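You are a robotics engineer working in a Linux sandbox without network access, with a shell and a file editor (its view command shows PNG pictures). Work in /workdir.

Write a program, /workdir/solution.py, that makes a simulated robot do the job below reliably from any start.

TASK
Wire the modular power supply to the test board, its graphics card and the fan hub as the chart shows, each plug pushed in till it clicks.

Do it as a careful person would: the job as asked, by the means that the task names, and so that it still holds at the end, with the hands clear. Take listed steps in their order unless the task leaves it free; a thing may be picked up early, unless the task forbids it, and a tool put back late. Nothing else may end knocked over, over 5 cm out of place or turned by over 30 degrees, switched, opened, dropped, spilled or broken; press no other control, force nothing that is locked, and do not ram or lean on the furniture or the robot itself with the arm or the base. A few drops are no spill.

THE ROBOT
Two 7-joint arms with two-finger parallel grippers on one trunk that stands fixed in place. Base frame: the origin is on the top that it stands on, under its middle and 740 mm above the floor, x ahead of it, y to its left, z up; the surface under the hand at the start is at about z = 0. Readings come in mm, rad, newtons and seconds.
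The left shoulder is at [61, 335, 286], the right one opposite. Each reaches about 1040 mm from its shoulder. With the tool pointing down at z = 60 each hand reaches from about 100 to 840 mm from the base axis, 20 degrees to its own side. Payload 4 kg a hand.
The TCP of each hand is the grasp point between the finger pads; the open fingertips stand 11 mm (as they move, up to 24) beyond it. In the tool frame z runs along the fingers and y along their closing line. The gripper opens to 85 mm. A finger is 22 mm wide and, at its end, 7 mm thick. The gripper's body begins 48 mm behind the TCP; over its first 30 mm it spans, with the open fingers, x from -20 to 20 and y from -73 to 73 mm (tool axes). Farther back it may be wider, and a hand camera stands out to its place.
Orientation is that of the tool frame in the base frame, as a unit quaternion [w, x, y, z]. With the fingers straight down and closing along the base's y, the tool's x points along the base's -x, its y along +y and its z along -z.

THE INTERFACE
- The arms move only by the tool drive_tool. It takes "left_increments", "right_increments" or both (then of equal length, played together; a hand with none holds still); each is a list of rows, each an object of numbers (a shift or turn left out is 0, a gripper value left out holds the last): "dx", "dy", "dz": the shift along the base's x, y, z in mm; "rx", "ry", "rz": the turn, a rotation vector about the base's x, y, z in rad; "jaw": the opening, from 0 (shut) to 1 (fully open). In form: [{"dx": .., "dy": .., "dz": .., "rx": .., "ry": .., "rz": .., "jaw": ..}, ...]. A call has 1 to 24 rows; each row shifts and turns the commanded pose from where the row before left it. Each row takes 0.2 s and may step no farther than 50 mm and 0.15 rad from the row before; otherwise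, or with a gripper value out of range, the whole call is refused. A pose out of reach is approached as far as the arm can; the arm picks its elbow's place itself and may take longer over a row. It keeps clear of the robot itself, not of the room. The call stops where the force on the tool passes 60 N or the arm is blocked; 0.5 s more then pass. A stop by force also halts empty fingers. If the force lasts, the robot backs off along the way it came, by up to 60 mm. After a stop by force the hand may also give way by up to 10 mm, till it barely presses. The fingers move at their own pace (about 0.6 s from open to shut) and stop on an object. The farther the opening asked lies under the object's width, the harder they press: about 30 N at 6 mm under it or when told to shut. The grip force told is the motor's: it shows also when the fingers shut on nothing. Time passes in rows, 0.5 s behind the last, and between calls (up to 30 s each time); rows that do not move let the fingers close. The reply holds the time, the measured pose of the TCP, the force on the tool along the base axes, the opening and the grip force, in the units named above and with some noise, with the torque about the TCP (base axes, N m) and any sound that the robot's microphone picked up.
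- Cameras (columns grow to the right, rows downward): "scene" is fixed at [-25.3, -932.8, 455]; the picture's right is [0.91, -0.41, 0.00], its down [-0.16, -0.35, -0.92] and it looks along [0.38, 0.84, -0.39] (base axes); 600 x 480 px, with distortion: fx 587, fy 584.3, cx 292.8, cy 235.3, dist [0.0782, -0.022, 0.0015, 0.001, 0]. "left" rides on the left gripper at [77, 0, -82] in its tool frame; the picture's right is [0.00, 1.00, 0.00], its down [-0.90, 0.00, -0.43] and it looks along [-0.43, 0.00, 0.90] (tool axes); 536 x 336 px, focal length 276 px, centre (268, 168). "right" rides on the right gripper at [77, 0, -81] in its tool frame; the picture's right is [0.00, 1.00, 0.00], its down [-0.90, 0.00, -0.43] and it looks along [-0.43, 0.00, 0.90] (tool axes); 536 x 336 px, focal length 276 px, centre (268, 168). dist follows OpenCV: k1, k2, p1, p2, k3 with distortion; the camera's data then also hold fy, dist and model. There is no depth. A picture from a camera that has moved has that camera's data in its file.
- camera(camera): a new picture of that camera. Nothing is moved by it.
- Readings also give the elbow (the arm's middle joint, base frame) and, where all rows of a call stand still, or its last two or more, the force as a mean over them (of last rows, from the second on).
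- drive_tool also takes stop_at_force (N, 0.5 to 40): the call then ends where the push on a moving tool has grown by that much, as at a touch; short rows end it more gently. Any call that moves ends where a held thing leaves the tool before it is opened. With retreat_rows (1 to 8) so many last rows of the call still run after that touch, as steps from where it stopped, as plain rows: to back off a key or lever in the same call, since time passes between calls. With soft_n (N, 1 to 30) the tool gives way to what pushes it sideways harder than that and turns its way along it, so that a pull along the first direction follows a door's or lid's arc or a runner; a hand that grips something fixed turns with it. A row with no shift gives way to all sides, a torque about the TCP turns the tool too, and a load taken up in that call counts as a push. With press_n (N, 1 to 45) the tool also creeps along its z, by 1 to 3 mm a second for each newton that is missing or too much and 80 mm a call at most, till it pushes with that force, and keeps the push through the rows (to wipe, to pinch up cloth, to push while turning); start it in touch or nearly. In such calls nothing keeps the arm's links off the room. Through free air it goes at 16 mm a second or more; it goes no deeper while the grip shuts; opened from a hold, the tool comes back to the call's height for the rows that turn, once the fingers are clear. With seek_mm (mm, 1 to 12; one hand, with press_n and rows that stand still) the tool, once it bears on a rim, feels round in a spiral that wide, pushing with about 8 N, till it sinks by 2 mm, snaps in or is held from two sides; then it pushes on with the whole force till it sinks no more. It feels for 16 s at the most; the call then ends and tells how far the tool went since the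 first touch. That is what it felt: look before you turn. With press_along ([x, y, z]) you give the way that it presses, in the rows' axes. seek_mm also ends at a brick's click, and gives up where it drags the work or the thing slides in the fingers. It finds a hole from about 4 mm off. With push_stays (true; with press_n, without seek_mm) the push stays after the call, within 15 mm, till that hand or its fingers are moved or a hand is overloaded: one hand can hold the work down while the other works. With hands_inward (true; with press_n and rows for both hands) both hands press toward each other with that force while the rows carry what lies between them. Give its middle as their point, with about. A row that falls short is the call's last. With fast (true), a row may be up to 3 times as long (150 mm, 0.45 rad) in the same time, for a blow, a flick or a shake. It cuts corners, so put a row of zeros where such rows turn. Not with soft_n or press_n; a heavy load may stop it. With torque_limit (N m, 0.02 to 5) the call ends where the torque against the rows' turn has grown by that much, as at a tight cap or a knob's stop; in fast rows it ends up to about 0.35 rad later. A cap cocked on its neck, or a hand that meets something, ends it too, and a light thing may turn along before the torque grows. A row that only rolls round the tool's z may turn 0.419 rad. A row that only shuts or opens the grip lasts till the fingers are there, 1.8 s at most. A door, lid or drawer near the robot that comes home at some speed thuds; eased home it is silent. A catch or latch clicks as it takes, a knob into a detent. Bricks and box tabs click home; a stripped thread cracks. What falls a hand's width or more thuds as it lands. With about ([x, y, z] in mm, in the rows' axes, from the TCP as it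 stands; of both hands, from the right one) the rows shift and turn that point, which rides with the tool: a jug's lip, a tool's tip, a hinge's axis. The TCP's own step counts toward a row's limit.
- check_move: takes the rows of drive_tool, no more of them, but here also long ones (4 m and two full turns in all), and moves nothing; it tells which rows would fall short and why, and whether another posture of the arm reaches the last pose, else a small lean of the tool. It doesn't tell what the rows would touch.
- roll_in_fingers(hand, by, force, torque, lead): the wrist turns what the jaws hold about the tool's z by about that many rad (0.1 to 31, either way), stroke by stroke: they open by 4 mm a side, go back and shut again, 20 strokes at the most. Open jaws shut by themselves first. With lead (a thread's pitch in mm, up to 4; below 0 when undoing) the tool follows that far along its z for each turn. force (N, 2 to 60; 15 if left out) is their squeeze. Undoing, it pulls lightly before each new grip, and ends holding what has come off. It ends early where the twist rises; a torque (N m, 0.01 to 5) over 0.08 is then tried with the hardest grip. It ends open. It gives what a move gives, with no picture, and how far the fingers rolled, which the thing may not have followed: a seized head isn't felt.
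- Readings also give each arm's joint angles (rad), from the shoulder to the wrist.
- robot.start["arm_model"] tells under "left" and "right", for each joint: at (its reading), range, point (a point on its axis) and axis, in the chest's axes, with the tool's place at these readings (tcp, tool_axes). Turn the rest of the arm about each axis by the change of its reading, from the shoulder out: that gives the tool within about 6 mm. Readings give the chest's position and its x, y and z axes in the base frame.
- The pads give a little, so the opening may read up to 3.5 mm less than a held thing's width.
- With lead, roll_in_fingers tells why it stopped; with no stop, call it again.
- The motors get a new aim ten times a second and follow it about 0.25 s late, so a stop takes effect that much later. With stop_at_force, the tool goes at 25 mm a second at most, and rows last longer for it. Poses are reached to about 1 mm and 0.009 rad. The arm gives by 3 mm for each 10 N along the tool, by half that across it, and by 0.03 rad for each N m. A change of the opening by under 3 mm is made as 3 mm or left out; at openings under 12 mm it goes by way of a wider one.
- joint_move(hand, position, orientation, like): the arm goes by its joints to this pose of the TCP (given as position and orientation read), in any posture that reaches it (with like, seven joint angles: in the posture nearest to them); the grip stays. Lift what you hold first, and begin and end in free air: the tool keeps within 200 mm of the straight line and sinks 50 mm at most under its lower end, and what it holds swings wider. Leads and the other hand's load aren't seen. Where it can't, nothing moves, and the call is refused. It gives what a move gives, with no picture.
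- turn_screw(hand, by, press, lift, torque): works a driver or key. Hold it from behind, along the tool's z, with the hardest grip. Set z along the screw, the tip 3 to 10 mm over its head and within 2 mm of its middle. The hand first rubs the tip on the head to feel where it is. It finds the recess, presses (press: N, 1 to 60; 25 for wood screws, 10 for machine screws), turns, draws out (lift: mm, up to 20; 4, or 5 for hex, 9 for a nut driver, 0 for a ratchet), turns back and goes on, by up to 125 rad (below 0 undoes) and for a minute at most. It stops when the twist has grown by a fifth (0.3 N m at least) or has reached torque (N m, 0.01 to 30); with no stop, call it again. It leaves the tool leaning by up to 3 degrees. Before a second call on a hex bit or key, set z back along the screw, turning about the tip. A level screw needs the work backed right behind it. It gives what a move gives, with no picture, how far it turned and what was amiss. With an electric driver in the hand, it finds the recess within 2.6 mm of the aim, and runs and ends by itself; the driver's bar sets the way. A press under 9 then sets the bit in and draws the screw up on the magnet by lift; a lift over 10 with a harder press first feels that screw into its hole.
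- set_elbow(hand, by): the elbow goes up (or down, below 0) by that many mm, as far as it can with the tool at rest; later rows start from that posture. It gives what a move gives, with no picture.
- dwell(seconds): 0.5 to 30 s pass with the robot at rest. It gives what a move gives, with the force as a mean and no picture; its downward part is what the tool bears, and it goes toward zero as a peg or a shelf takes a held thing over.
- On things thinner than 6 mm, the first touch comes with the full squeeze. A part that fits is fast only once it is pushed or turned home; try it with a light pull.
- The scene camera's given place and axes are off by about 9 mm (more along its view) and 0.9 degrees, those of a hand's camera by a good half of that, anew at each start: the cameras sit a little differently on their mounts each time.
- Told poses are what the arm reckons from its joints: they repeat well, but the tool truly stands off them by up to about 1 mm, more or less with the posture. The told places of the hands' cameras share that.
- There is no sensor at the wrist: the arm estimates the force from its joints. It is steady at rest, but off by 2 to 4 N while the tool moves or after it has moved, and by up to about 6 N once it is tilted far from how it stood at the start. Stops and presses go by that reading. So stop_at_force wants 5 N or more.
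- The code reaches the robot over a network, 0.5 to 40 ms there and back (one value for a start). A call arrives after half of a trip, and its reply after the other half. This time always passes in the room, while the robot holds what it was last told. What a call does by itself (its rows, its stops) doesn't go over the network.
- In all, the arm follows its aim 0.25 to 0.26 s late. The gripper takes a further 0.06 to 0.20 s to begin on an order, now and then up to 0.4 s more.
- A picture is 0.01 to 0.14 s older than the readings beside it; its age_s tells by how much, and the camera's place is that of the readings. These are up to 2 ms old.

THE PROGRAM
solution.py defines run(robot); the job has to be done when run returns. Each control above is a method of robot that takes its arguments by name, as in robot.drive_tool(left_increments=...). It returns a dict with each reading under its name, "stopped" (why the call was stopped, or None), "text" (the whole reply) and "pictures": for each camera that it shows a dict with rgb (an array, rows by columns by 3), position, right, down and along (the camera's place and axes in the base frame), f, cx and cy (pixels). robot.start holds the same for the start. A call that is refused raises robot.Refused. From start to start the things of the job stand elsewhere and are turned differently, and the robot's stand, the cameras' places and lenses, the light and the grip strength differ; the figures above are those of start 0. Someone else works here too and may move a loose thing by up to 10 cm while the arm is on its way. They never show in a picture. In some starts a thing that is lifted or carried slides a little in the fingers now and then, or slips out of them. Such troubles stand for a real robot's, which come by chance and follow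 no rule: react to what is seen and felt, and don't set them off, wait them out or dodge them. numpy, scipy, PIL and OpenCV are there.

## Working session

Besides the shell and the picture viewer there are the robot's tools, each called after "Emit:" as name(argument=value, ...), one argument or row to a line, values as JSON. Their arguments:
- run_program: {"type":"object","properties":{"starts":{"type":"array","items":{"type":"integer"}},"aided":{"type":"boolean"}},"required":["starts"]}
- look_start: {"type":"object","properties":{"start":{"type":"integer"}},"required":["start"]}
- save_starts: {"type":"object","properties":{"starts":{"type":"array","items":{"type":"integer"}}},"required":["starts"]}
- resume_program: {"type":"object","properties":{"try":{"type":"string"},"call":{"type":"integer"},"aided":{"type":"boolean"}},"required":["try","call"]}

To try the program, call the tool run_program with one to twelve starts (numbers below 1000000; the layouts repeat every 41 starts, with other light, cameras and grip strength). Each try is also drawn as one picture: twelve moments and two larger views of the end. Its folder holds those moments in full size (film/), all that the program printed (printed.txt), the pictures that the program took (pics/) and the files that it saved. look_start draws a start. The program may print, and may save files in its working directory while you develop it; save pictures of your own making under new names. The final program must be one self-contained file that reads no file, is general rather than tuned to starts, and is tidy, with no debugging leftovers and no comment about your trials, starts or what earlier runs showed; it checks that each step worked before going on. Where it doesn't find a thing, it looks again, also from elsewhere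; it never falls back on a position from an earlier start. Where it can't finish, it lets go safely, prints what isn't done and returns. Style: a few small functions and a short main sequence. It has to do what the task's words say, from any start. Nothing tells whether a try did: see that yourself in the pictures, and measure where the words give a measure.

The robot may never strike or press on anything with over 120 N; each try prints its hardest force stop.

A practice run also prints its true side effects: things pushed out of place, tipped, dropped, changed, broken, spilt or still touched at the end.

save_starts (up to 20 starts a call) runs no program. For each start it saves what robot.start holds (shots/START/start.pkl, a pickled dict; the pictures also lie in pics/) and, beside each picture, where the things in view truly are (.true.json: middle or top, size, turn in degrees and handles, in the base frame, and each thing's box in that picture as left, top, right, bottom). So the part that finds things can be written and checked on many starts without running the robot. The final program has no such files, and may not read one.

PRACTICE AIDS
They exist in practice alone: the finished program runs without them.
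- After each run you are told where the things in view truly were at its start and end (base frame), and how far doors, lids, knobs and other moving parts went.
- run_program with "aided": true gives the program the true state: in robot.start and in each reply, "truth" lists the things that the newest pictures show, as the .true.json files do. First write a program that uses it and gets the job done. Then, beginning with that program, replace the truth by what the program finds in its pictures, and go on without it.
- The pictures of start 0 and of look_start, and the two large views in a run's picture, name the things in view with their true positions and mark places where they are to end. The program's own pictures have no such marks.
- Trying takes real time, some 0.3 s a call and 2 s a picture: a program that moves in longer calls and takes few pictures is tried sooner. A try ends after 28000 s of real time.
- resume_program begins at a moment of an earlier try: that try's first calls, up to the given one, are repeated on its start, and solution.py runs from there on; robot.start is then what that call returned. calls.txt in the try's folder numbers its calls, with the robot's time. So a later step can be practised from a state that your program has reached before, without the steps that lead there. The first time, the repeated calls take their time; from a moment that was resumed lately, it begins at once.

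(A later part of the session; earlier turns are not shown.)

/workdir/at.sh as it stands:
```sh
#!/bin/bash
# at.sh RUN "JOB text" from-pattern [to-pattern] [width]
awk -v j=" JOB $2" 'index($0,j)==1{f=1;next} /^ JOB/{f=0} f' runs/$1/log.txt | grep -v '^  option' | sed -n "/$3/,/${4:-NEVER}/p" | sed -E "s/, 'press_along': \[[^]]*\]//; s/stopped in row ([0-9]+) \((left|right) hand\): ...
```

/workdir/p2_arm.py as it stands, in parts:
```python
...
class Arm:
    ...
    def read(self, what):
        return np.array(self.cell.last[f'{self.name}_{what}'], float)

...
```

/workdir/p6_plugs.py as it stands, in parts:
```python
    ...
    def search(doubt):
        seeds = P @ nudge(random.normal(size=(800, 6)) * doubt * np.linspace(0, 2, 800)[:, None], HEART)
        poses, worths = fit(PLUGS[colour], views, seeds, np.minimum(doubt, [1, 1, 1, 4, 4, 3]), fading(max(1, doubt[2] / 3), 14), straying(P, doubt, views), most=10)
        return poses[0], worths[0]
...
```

```bash
cd /workdir && grep -h REFUSED runs/024_start*/log.txt | sed -E 's/^ +#[0-9]+ //; s/[0-9]+/N/g' | sort | uniq -c; grep -c REFUSED runs/024_start*/log.txt; cat t55.py; python3 t55.py 2>&1 | cut -c1-250 | head -70
```

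```text
     71 REFUSED joint_move it found no way there; nothing moved
runs/024_start0/log.txt:0
runs/024_start10/log.txt:0
runs/024_start12/log.txt:1
runs/024_start14/log.txt:33
runs/024_start17/log.txt:1
runs/024_start20/log.txt:7
runs/024_start21/log.txt:4
runs/024_start25/log.txt:4
runs/024_start3/log.txt:16
runs/024_start37/log.txt:2
runs/024_start38/log.txt:2
runs/024_start9/log.txt:1
from t53 import *
for s in (0,3,9,10,12,14,17,20,21,25,37,38):
    run=f'024_start{s}'; C=calls(run); last=-9
    for k,(name,kw,a,b) in C.items():
        if b is None and name=='joint_move':
            if k-last<12: last=k; print('   again',k); continue
            last=k
            sn=state_at(run,k); sn['reading']=a; c=fake(sn); arm=getattr(c,kw['hand']); q=np.array(kw['like'])
            print(s,k,why(c,arm)); p0=arm.tool[:3,3].round()
            T=arm.forward(q)[0][0]; c.last[arm.name+'_joint angles']=q
            print('     ->',why(c,arm),p0,np.round(kw['position']))
3 180 left q [ 1.13  1.03  0.05  2.53 -3.06  1.68  2.7 ] lim j4 -0.01 | arm b3-b3 46 [46. 46.] | things b12 39 at [225.  -8. 171.] | ped 178 own 106 cost 215
     -> left q [ 1.35  0.83  0.38  2.64 -2.98  1.59  2.48] lim j3 -0.11 | arm b3-b3 84 [84. 84.] | things b12 82 at [215.  14. 234.] | ped 191 own 83 cost 113 [ 284. -148.  122.] [ 275. -126.  186.]
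   again 185
   again 190
3 202 left q [ 0.81  1.04 -0.35  2.53 -3.07  1.63  3.06] lim j4 -0.02 | arm b3-b3 228 [228. 228.] | things b12 43 at [226.  -9. 177.] | ped 177 own 108 cost 320
     -> left q [ 1.34  0.83  0.38  2.63 -2.97  1.57  2.47] lim j3 -0.10 | arm b3-b3 170 [170. 170.] | things b12 83 at [218.  11. 235.] | ped 189 own 86 cost 112 [ 284. -148.  132.] [ 277. -130.  187.]
   again 204
   again 206
   again 208
   again 210
   again 215
   again 220
   again 222
   again 224
   again 226
   again 228
   again 230
   again 235
9 212 left q [-1.88 -0.44 -0.76  1.74  2.84 -1.72  1.13] lim j4 0.21 | arm b3-b3 265 [265. 265.] | things b7 28 at [250. 486. 470.] | ped 472 own 160 cost 2
     -> left q [-1.86 -0.91 -0.29  1.42  2.56 -1.59  1.33] lim j5 0.45 | arm b3-b3 138 [138. 138.] | things b9 114 at [293. 404. 683.] | ped 292 own 315 cost 0 [250. 430. 400.] [308. 410. 639.]
12 243 right q [-0.7   1.14  0.44  1.99 -0.6   1.65 -2.68] lim j6 0.37 | arm b0-b3 517 [517. 517.] | things b9 93 at [ 272. -392.  126.] | ped 618 own 77 cost 1
     -> right q [-0.95  1.39  0.35  2.14 -0.74  1.7  -2.46] lim j5 0.34 | arm b0-b3 554 [554. 554.] | things b14 32 at [ 154. -623.   87.] | ped 614 own 46 cost 2 [ 239. -365.  110.] [ 253. -332.  129.]
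14 554 left q [ 2.68  1.06  1.12  1.06  0.18  1.4  -0.02] lim j0 0.37 | arm b10-b0 145 [406. 145.] | things b4 112 at [-287.   76.  485.] | ped 102 own 427 cost 1
     -> left q [ 2.6   1.48  1.03  1.28  0.41  1.74 -0.7 ] lim j5 0.30 | arm b15-b0 166 [379. 166.] | things b10 31 at [ -1. -91. 267.] | ped 76 own 341 cost 1 [ -78. -238.  306.] [ 39. -89. 244.]
   again 559
   again 562
   again 564
   again 568
   again 572
   again 574
   again 576
   again 578
   again 580
   again 582
   again 586
   again 590
   again 592
   again 594
   again 596
   again 598
   again 600
   again 604
   again 608
   again 610
   again 612
   again 614
   again 616
   again 618
   again 622
   again 626
   again 628
   again 630
   again 634
   again 638
   again 640
   again 642
17 778 right q [ 0.04  1.14 -0.7   0.93 -3.05 -2.05 -1.84] lim j5 -0.01 | arm b10-b8 109 [159. 324.] | things b14 5 at [ 686. -139.  364.] | ped 488 own 333 cost 218
     -> right q [ 0.13  1.07 -0.69  0.91 -2.77 -2.21 -1.57] lim j5 -0.17 | arm b15-b8 129 [156. 304.] | things b14 25 at [665. -89. 412.] | ped 492 own 328 cost 110 [ 427. -141.  196.] [ 442. -192.  223.]
20 1348 left q [2.76 1.07 1.18 1.44 0.27 1.15 0.98] lim j0 0.28 | arm b10-b0 109 [387. 109.] | things b7 65 at [ -40. -129.  296.] | ped 55 own 368 cost 1
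     -> left q [2.92 1.7  1.94 1.06 0.93 1.42 0.6 ] lim j0 0.13 | arm b15-b0 442 [535. 442.] | things b9 152 at [-330.  -49.  560.] | ped 411 own 433 cost 4 [  10. -199.  280.] [-348.  -55.  603.]
   again 1355
   again 1357
   again 1359
   again 1361
   again 1365
   again 1369
21 141 right q [-0.72  1.02  0.2   2.3  -0.79  1.32 -1.78] lim j3 0.23 | arm b0-b3 517 [517. 517.] | things b10 47 at [ 242. -303.  107.] | ped 566 own 36 cost 1
     -> right q [-0.8   1.43  0.11  2.23 -0.87  1.54 -1.28] lim j3 0.30 | arm b0-b3 558 [558. 558.] | things b10 13 at [ 265. -261.  100.] | ped 539 own 34 cost 6 [ 257. -263.  124.] [ 276. -236.  138.]
21 261 right q [-0.67  1.08  0.34  2.17 -0.65  1.44 -2.42] lim j3 0.36 | arm b0-b3 518 [518. 518.] | things b9 68 at [ 258. -331.  130.] | ped 603 own 50 cost 1
     -> right q [-0.87  1.41  0.22  2.24 -0.78  1.5  -1.93] lim j3 0.29 | arm b0-b3 561 [561. 561.] | things b14 29 at [ 185. -565.   84.] | ped 552 own 27 cost 7 [ 227. -306.  105.] [ 244. -263.  122.]
```

```bash
cd /workdir && ./at.sh 024_start17 "white power supply 1" "refit" "wedge" 170 | tail -45; echo; ./at.sh 024_start20 "white power supply 0" "sockets" "wedge" 170 | tail -42
```

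```text
#1214 dr l 2352.9 [360.5,321.2,60.2] F [-1.2,1.9,-5.5] w 19.5 32.7 {saf: 20} 
#1215 jm l 2355.0 [360.6,321.0,157.1] e 0.2 dq 0.05 F [0.8,1.7,-6.1] w 19.5 
#1216 jm l 2356.8 [368.9,213.1,157.0] e 0.8 dq 0.03 F [-1.8,3.8,-2.9] w 19.5 
#1217 jm l 2358.2 [376.4,105.6,157.9] e 0.3 dq 0.02 F [0.4,4.7,-2.5] w 19.5 
#1218 jm l 2359.9 [384.2,-2.8,157.8] e 0.9 dq 0.01 F [-0.6,3.3,-2.8] w 19.5 
#1219 jm l 2362.0 [391.4,-110.3,158.2] e 0.8 dq 0.01 F [1.7,3.6,-2.4] w 19.5 
#1220 jm l 2363.1 [391.5,-109.5,86.4] e 0.9 dq 0.01 F [-0.9,3.1,-2.3] w 19.5 
#1221 snap 183 left
sockets [-0.6 -0.7 -0.3]
refit white [ 398. -109.2 63.2] [-1 -1 -2] [ 0.4 -0.5 0.2 -1.9 -1.4 -0.3] 106 107 [0.27 0.45] | truth-est [ 0.8 -0.9 -1.8] yaw 2.0 tilt 90 z [55.0,71.0]
ready white [ 398. -109.2 63.2] [-1 -1 -2] | truth-est [ 0.8 -0.9 -1.8] yaw 2.0 tilt 90 z [55.0,71.0]
#1222 dr l 2365.4 [405.5,-106.1,87.1] F [-0.2,2.0,-1.8] w 19.5 32.7 {saf: 20} 
#1223 dr l 2367.8 [412.1,-107.2,87.3] F [-0.7,3.5,-4.6] w 19.1 32.9 {saf: 6} STOP9 touch
#1224 dr l 2369.7 [412.6,-107.3,87.5] F [-11.7,4.3,0.2] w 19.1 32.4 {press_n: 12} 
rim -1.8
#1225 dr l 2370.5 [412.2,-107.3,87.1] F [-4.7,3.8,-1.1] w 19.1 33.0 {saf: 20} 
#1226 dr l 2371.2 [412.0,-107.6,87.0] F [-1.6,7.2,-1.1] w 19.1 32.8 {saf: 20} 
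#1227 dr l 2371.9 [410.5,-113.1,87.6] F [0.1,5.7,-2.8] w 19.1 32.0 {saf: 20} 
#1228 dr l 2373.8 [412.3,-113.6,86.6] F [-11.3,4.8,-0.7] w 19.1 32.7 {press_n: 12} 
hop 0 0 -0.2 [-2.9 -0.3]
#1229 dr l 2374.5 [412.1,-113.6,86.1] F [-3.2,1.0,-3.7] w 19.1 33.0 {saf: 20} 
#1230 dr l 2375.2 [411.6,-109.9,89.4] F [0.7,1.7,-2.2] w 19.1 32.7 {saf: 20} 
#1231 dr l 2376.1 [409.2,-111.4,89.1] F [1.4,2.0,-2.9] w 19.1 33.6 {saf: 20} 
#1232 dr l 2378.0 [414.5,-112.1,88.9] F [-8.9,3.1,-0.7] w 19.1 33.4 {press_n: 12} 
hop 0 1.8 2.0 [-1.2 2. ]
#1233 dr l 2379.9 [415.0,-112.3,88.9] F [-19.0,3.6,-1.8] w 19.1 33.4 {press_n: 20,soft_n: 3} 
#1234 dr l 2381.8 [416.4,-112.4,88.8] F [-24.7,5.5,0.2] w 18.7 33.2 {press_n: 26,soft_n: 3} 
#1235 dr l 2383.7 [422.4,-112.1,88.4] F [-25.5,3.1,-4.1] w 18.7 32.9 {press_n: 31,soft_n: 3} 
depth 7.1 False
#1236 dr l 2384.4 [422.1,-111.8,88.3] F [-11.0,-0.8,-4.8] w 18.7 32.8 
#1237 dr l 2385.2 [421.9,-112.0,88.7] F [-5.6,1.0,-4.6] w 18.7 33.3 
#1238 dr l 2385.9 [421.8,-112.1,88.6] F [-3.0,2.4,-3.3] w 18.7 32.8 
#1239 dr l 2387.0 [421.8,-111.8,88.6] F [-1.9,-3.6,-5.8] w 18.7 33.3 
#1240 dr l 2388.1 [421.8,-112.8,88.4] F [-4.4,8.9,-0.6] w 18.7 32.7 
#1241 dr l 2389.2 [421.7,-111.9,88.3] F [-3.0,2.7,-4.0] w 18.7 32.6 
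caught 1.0
#1242 dr l 2390.1 [424.1,-111.2,88.5] F [0.3,2.8,-2.5] w 33.5 0.0 
#1243 dr l 2392.1 [389.5,-109.7,84.6] F [1.1,1.7,-3.8] w 33.5 0.0 {saf: 20} 
#1244 dr l 2393.2 [389.5,-109.7,84.5] F [1.5,1.9,-3.8] w 9.4 0.0 
#1245 dr l 2393.9 [392.8,-109.7,82.3] F [-2.4,2.0,-1.9] w 9.4 0.0 {saf: 20} 
#1246 dr l 2396.1 [402.9,-109.5,83.6] F [-1.1,0.7,-4.2] w 9.4 0.0 {saf: 6} 
#1247 dr l 2398.0 [414.8,-110.8,84.0] F [-17.9,1.8,-1.7] w 9.8 0.4 {press_n: 20,soft_n: 3} 
#1248 dr l 2399.9 [415.8,-111.3,84.6] F [-26.7,4.3,-0.5] w 9.4 0.1 {press_n: 27,soft_n: 3} 
#1249 dr l 2401.8 [417.1,-111.9,85.3] F [-30.8,3.5,0.8] w 9.4 0.1 {press_n: 33,soft_n: 3} 
wedge [11.1 22.1] 0

sockets [-0.7 1.4 -0.7]
refit white [ 397.1 -108.2 63.1] [0 0 3] [-0.3 -1.1 -0.5 3.1 0.1 0.3] 88 97 [0.26 0.31] | truth-est [1.7 0.3 0. ] yaw -1.0 tilt 87 z [56.0,74.0]
ready white [ 397.1 -108.2 63.1] [0 0 3] | truth-est [1.7 0.3 0. ] yaw -1.0 tilt 87 z [56.0,74.0]
#923 dr l 1679.4 [395.4,-102.4,81.4] F [-0.1,-1.0,-3.3] w 19.2 29.6 {saf: 20} 
#924 dr l 1681.7 [403.4,-103.9,81.4] F [-2.6,-0.6,-2.6] w 19.2 29.8 {saf: 6} STOP9 touch
#925 dr l 1683.6 [403.6,-104.2,81.6] F [-11.6,1.7,0.5] w 18.8 29.5 {press_n: 12} 
rim -2.1
#926 dr l 1684.3 [403.5,-104.1,81.6] F [-2.9,-1.0,-3.5] w 18.8 29.7 {saf: 20} 
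#927 dr l 1685.0 [401.8,-107.2,80.0] F [0.3,-0.4,-2.5] w 18.8 29.7 {saf: 20} 
#928 dr l 1685.8 [400.3,-107.5,82.1] F [-0.7,-1.1,-2.2] w 18.8 29.8 {saf: 20} 
#929 dr l 1687.7 [405.3,-109.1,82.5] F [-12.6,-0.4,1.6] w 18.8 29.5 {press_n: 12} 
hop 0 0 1.6 [-1.6 1. ]
#930 dr l 1689.6 [405.5,-109.1,82.7] F [-19.6,-1.1,1.1] w 18.8 29.9 {press_n: 20,soft_n: 3} 
#931 dr l 1691.5 [405.8,-109.1,82.8] F [-26.4,-0.9,1.3] w 18.8 29.5 {press_n: 26,soft_n: 3} 
#932 dr l 1693.4 [405.9,-108.8,83.1] F [-31.4,-0.6,1.5] w 19.2 29.7 {press_n: 31,soft_n: 3} 
depth -0.4 False
#933 dr l 1694.1 [405.6,-108.5,82.7] F [-11.7,-8.6,-8.8] w 18.8 29.7 
#934 dr l 1694.9 [405.4,-108.6,82.6] F [-5.8,-3.6,-5.3] w 18.8 30.0 
#935 dr l 1695.6 [405.4,-108.8,82.2] F [-2.1,-3.3,-6.6] w 18.8 30.0 
#936 dr l 1696.3 [405.3,-108.9,82.1] F [-1.5,-3.1,-5.3] w 18.8 29.9 
#937 dr l 1697.4 [405.2,-108.3,82.1] F [0.8,-8.1,-5.9] w 18.8 29.6 
#938 dr l 1698.5 [405.3,-109.3,82.1] F [-4.2,3.5,-1.6] w 18.8 30.1 
#939 dr l 1699.6 [405.3,-108.9,82.1] F [-3.2,-2.5,-3.7] w 18.8 29.6 
caught 1.0
#940 dr l 1700.5 [406.9,-107.7,83.6] F [-0.5,-1.8,-3.7] w 33.6 0.0 
#941 dr l 1701.9 [384.9,-105.7,83.1] F [0.2,-0.9,-2.4] w 33.6 0.1 {saf: 20} 
#942 dr l 1703.0 [384.7,-105.8,83.2] F [0.2,-0.9,-2.4] w 9.6 0.2 
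#943 dr l 1703.8 [389.2,-105.3,83.4] F [-0.4,-1.2,-1.0] w 9.6 0.2 {saf: 20} 
#944 dr l 1706.1 [401.7,-106.2,82.7] F [-0.5,-2.9,-1.9] w 9.6 0.1 {saf: 6} 
#945 dr l 1708.0 [413.3,-107.2,83.3] F [-17.7,0.2,0.0] w 10.0 0.7 {press_n: 20,soft_n: 3} 
#946 dr l 1709.9 [414.8,-107.6,84.1] F [-24.6,-1.0,-0.2] w 10.0 0.7 {press_n: 27,soft_n: 3} 
#947 dr l 1711.8 [416.2,-107.8,84.8] F [-33.3,-0.2,0.3] w 10.0 0.5 {press_n: 33,soft_n: 3} 
wedge [11.4 22.5] 0
```

```bash
cd /workdir && cat > t57.py <<'E'
import re,glob,numpy as np,sys
rows=[]
for f in sorted(glob.glob(f'runs/{sys.argv[1]}_start*/log.txt')):
    job=None;k=0
    for l in open(f):
        if l.startswith(' JOB'): job=l.split()[1:3]
        if l.startswith(' rim'): k=0
        if l.startswith(' hop'):
            v=[float(x) for x in re.findall(r'-?\d+\.?\d*',l)]
            rows.append((job[0],job[1],k,*v)); k+=1
for key in sorted({r[:2] for r in rows}):
    for first in (1,0):
        R=np.array([r[3:] for r in rows if r[:2]==key and (r[2]==0)==first])
        if len(R):
            miss=R[:,2]<1.5; e=R[:,3:5]-R[:,:2]
            print(key,'first' if first else 'later',len(R),'miss',miss.sum(),'err(miss) mean',e[miss].mean(0).round(1) if miss.any() else '','sd',e[miss].std(0).round(1) if miss.any() else '','| hit mean',e[~miss].mean(0).round(1),'sd',e[~miss].std(0).round(1))
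E
python3 t57.py 024 2>/dev/null; ./at.sh 024_start10 "blue power supply 0" "ready" "depth" 150;  ./at.sh 024_start10 "white test board 0" "ready" "depth" 150
```

```text
('black', 'power') first 14 miss 5 err(miss) mean [-0.5 -0.1] sd [1.  0.4] | hit mean [-0.1  0.2] sd [0.3 0.4]
('black', 'power') later 25 miss 20 err(miss) mean [-0.6 -0.5] sd [0.6 1.4] | hit mean [-0.1 -0.2] sd [1.3 1.3]
('black', 'test') first 13 miss 5 err(miss) mean [1.3 0.5] sd [1.9 0.3] | hit mean [0.4 0.2] sd [0.3 0.6]
('black', 'test') later 27 miss 23 err(miss) mean [0.7 0.6] sd [0.5 0.5] | hit mean [1.7 0.8] sd [1.2 1.2]
('blue', 'fan') first 13 miss 2 err(miss) mean [-0.3  0.1] sd [0.4 0.6] | hit mean [-0.4  0. ] sd [0.3 0.2]
('blue', 'fan') later 7 miss 4 err(miss) mean [-0.2 -0. ] sd [0.3 0.1] | hit mean [-0.3  0.6] sd [0.  0.4]
('blue', 'power') first 12 miss 4 err(miss) mean [-0.8 -0.2] sd [0.6 0.6] | hit mean [-0.1  0. ] sd [0.2 0.3]
('blue', 'power') later 4 miss 0 err(miss) mean  sd  | hit mean [ 0.1 -0.1] sd [0.1 0.1]
('red', 'power') first 16 miss 10 err(miss) mean [ 0.4 -0. ] sd [4. 1.] | hit mean [0.2 0.2] sd [0.3 0.7]
('red', 'power') later 60 miss 41 err(miss) mean [ 3.4 -0. ] sd [7.2 2.3] | hit mean [-0.4  0.2] sd [0.7 1.5]
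('red', 'test') first 11 miss 2 err(miss) mean [0.1 0.2] sd [0.1 0.4] | hit mean [-0.1 -0.2] sd [0.3 0.7]
('red', 'test') later 3 miss 1 err(miss) mean [-0.7 -0.1] sd [0. 0.] | hit mean [0.  0.1] sd [0.6 0.4]
('white', 'power') first 15 miss 7 err(miss) mean [-1.  -0.2] sd [1.1 0.5] | hit mean [-0.1  0.3] sd [0.8 0.5]
('white', 'power') later 38 miss 32 err(miss) mean [-0.8  0.1] sd [2.2 0.8] | hit mean [ 0.1 -0.1] sd [0.9 0.6]
('white', 'test') first 12 miss 0 err(miss) mean  sd  | hit mean [0.1 0.2] sd [0.2 0.4]
ready blue [ 395.6 -181. 30.6] [-1 0 0] | truth-est [ 1.2 -0.1 -0.5] yaw 0.0 tilt 88 z [25.0,40.0]
#902 dr r 1668.8 [395.9,-178.4,51.8] F [-0.6,1.2,0.2] w 22.7 40.8 {saf: 20} 
#903 dr r 1671.1 [403.3,-178.8,51.7] F [-1.4,-0.7,0.5] w 22.7 40.5 {saf: 6} STOP9 touch
#904 dr r 1673.0 [403.5,-178.6,51.6] F [-10.6,0.6,4.1] w 22.7 41.3 {press_n: 12} 
rim -0.7
#905 dr r 1673.7 [403.4,-178.8,51.7] F [-1.7,0.8,-0.3] w 22.7 40.9 {saf: 20} 
#906 dr r 1674.4 [400.8,-182.6,51.6] F [0.9,0.6,1.1] w 22.7 40.5 {saf: 20} 
#907 dr r 1675.1 [401.0,-182.4,51.6] F [0.8,1.3,0.7] w 22.7 40.4 {saf: 20} 
#908 dr r 1677.1 [407.7,-182.4,52.2] F [-11.7,0.0,3.8] w 22.7 40.7 {press_n: 12} 
hop 0 0 4.3 [0.1 0.3]
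#909 dr r 1679.0 [412.9,-182.3,52.5] F [-19.6,0.7,3.7] w 22.7 40.4 {press_n: 20,soft_n: 3} {heard: snap}
depth 8.3 True
ready white [462.2 117.2 64.2] [13 88 12] | truth-est [ 0. -2.1 1.2] yaw 0.0 tilt 4 z [54.0,92.0]
#1085 dr r 2026.0 [461.1,122.0,83.5] F [-0.6,-0.6,1.5] w 18.9 40.5 {saf: 20} 
#1086 dr r 2028.6 [461.7,123.5,74.3] F [1.2,0.9,2.7] w 18.9 40.3 {saf: 6} STOP10 touch
#1087 dr r 2030.5 [461.8,123.6,74.3] F [-1.3,-1.6,11.8] w 18.9 41.0 {press_n: 12} 
rim -0.2
#1088 dr r 2031.3 [461.5,123.6,74.3] F [0.7,1.0,2.4] w 18.9 40.8 {saf: 20} 
#1089 dr r 2032.0 [461.4,118.9,76.7] F [-0.1,2.1,2.1] w 18.9 40.9 {saf: 20} 
#1090 dr r 2032.8 [461.3,118.9,76.5] F [0.3,0.9,0.6] w 18.9 39.9 {saf: 20} 
#1091 dr r 2034.7 [461.6,118.5,69.7] F [-2.1,-3.9,11.5] w 18.9 41.0 {press_n: 12} 
hop 0 0 4.6 [-0.3 0. ]
#1092 dr r 2036.6 [461.8,118.7,65.1] F [-1.3,-2.5,19.5] w 18.9 40.7 {press_n: 20,soft_n: 3} {heard: snap}
depth 9.0 True
```

```bash
cd /workdir && cat > t58.py <<'E'
import re,glob,numpy as np,sys
for f in sorted(glob.glob(f'runs/{sys.argv[1]}_start*/log.txt')):
    L=open(f).read().split('\n')
    P=lambda l: np.array(eval(re.search(r'\[[^]]*\]',l).group()))
    for i,l in enumerate(L):
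        if l.startswith(' JOB'): job=l.split()[1:3]
        if l.startswith(' depth'):
            j=i-1
            while not L[j].startswith(' hop'): j-=1
            d=float(L[j].split()[3]); p0=P(L[j-1]); w=np.array(eval(re.search(r"'press_along': (\[[^]]*\])",L[j-1]).group(1)))
            ds=[(round(d+(P(k)-p0)@w,1),'*' if 'snap' in k else '') for k in L[j+1:i]]
            g=re.search(r' w [\d.]+ ([\d.]+)',L[j-1]).group(1)
            nxt=[k for k in L[i+1:i+25] if k.startswith((' wedge',' caught'))] if 'False' in l else []
            if d<3.2 or 'False' in l or len(ds)>1: print(f.split('/')[1][9:],job[0],job[1][0],'grip',g,d,' '.join(f'{a}{b}' for a,b in ds),*nxt)
E
python3 t58.py 024
```

```text
0 black p grip 30.1 2.8 4.8 9.8*
0 blue f grip 29.9 4.7 4.9 5.0 5.0  caught 6.5
0 blue f grip 29.5 3.0 4.7 9.1*
0 white t grip 29.8 3.1 4.8 10.1*
0 white p grip 29.5 3.4 5.8 10.1*
0 red t grip 30.0 3.6 5.1 9.1*
0 red p grip 29.9 2.0 2.3 2.5 3.0  caught 0.9  wedge [11.7 23.9] 0
10 black p grip 41.2 2.9 5.4 10.6*
10 black t grip 40.3 2.6 3.2 3.5 4.2  caught 0.9  wedge [10.2 12.5] 0
10 black p grip 41.2 3.4 4.4 9.6 16.0*
10 blue f grip 40.9 3.5 5.0 10.1*
10 white p grip 40.8 2.6 4.9 10.3*
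10 red t grip 40.5 3.7 4.9 9.2*
12 black p grip 38.6 3.6 5.6 9.9*
12 black t grip 39.0 1.5 8.2 9.7*
12 blue p grip 39.1 4.2 5.7 6.4 9.3
12 blue f grip 38.9 2.6 4.2 5.2 9.7*
12 white t grip 38.8 2.8 5.2 6.5 9.8*
12 red t grip 39.0 3.2 5.5 9.4*
14 black p grip 31.0 1.7 9.5*
14 black t grip 30.8 2.8 5.5 9.9*
14 blue p grip 31.1 3.0 5.5 9.6*
14 white t grip 30.7 4.0 5.3 9.7*
17 black p grip 32.8 3.1 5.3 9.8 13.6*
17 black t grip 32.6 2.9 3.9 5.0 6.1  caught 0.9  wedge [ 1.6 10. ] 0
17 black p grip 32.5 2.4 4.9 6.3 10.0*
17 blue p grip 33.1 3.9 5.2 9.9*
17 white p grip 33.4 2.0 2.5 3.9 9.9  caught 1.0  wedge [11.1 22.1] 0
17 red p grip 32.6 3.6 5.1 8.3 10.8*
20 black p grip 29.4 3.8 5.6 10.8*
20 black t grip 30.7 1.7 4.8 5.2 6.8  caught 0.9  wedge [-0.7 22.8] 0
20 blue p grip 29.8 4.4 6.4 10.4*
20 white p grip 29.5 1.6 1.8 2.1 2.2  caught 1.0  wedge [11.4 22.5] 0
21 blue p grip 38.4 3.1 9.7*
21 blue f grip 38.8 3.6 5.5 9.5*
21 white t grip 39.3 2.8 4.5 9.2*
21 red p grip 39.0 1.6 2.3 3.9 6.0  caught 1.4  wedge [11.5 28. ] 0
25 black p grip 36.8 2.5 5.2 10.2*
25 black t grip 36.6 2.4 9.0*
25 white p grip 36.5 1.6 1.8 2.0 2.4  caught 1.0  wedge [11.5 22.6] 0
25 red p grip 36.5 1.8 8.5 8.9 9.5  caught 7.0
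3 blue p grip 37.1 4.1 5.3 10.0*
3 red t grip 37.3 3.7 5.3 8.9*
3 red p grip 37.0 1.7 1.8 1.9 2.5  caught 0.4  wedge [1.9 2.4] 0
3 red p grip 35.9 2.3 3.8 4.0 4.2  caught 0.6  wedge [2.3 2.3] 0
3 red p grip 36.7 3.8 4.3 5.9 7.3  caught 0.3  wedge [12.  22.2] 0
37 black p grip 32.5 2.7 5.0 10.5*
37 blue p grip 32.9 3.0 3.5 4.9 6.4  caught 0.4  wedge [-6.4 -0.6] 1
37 blue f grip 32.7 4.0 4.8 9.6*
37 white p grip 32.8 2.9 4.7 6.2 7.7  caught 0.6  wedge [-1.7  5. ] 1
37 red p grip 32.8 2.1 2.3 2.2 2.3  caught 1.2  wedge [10.6 23.1] 0
38 black p grip 35.6 3.2 4.7 6.0 12.0*
38 blue p grip 36.0 2.9 5.8 10.0*
38 blue f grip 35.7 2.4 4.6 9.2*
38 white p grip 36.1 2.1 2.5 3.1 5.2  caught 1.0  wedge [12.3 22.5] 0
38 white p grip 35.7 2.1 2.6 3.4 6.1  caught 0.8  wedge [ 0.1 22.9] 0
9 black p grip 31.3 1.9 6.1 7.2 7.2  caught 0.2  wedge [0.3 3.4] 1
9 black t grip 31.3 1.6 2.6 3.4 5.7  caught 8.3
9 blue p grip 30.5 3.8 5.4 9.9*
9 white t grip 30.6 2.9 4.6 5.6 11.7*
9 white p grip 30.8 1.8 2.5 2.8 3.3  caught 1.4  wedge [11.9 25.5] 0
9 white p grip 30.6 3.9 5.6 11.4*
```

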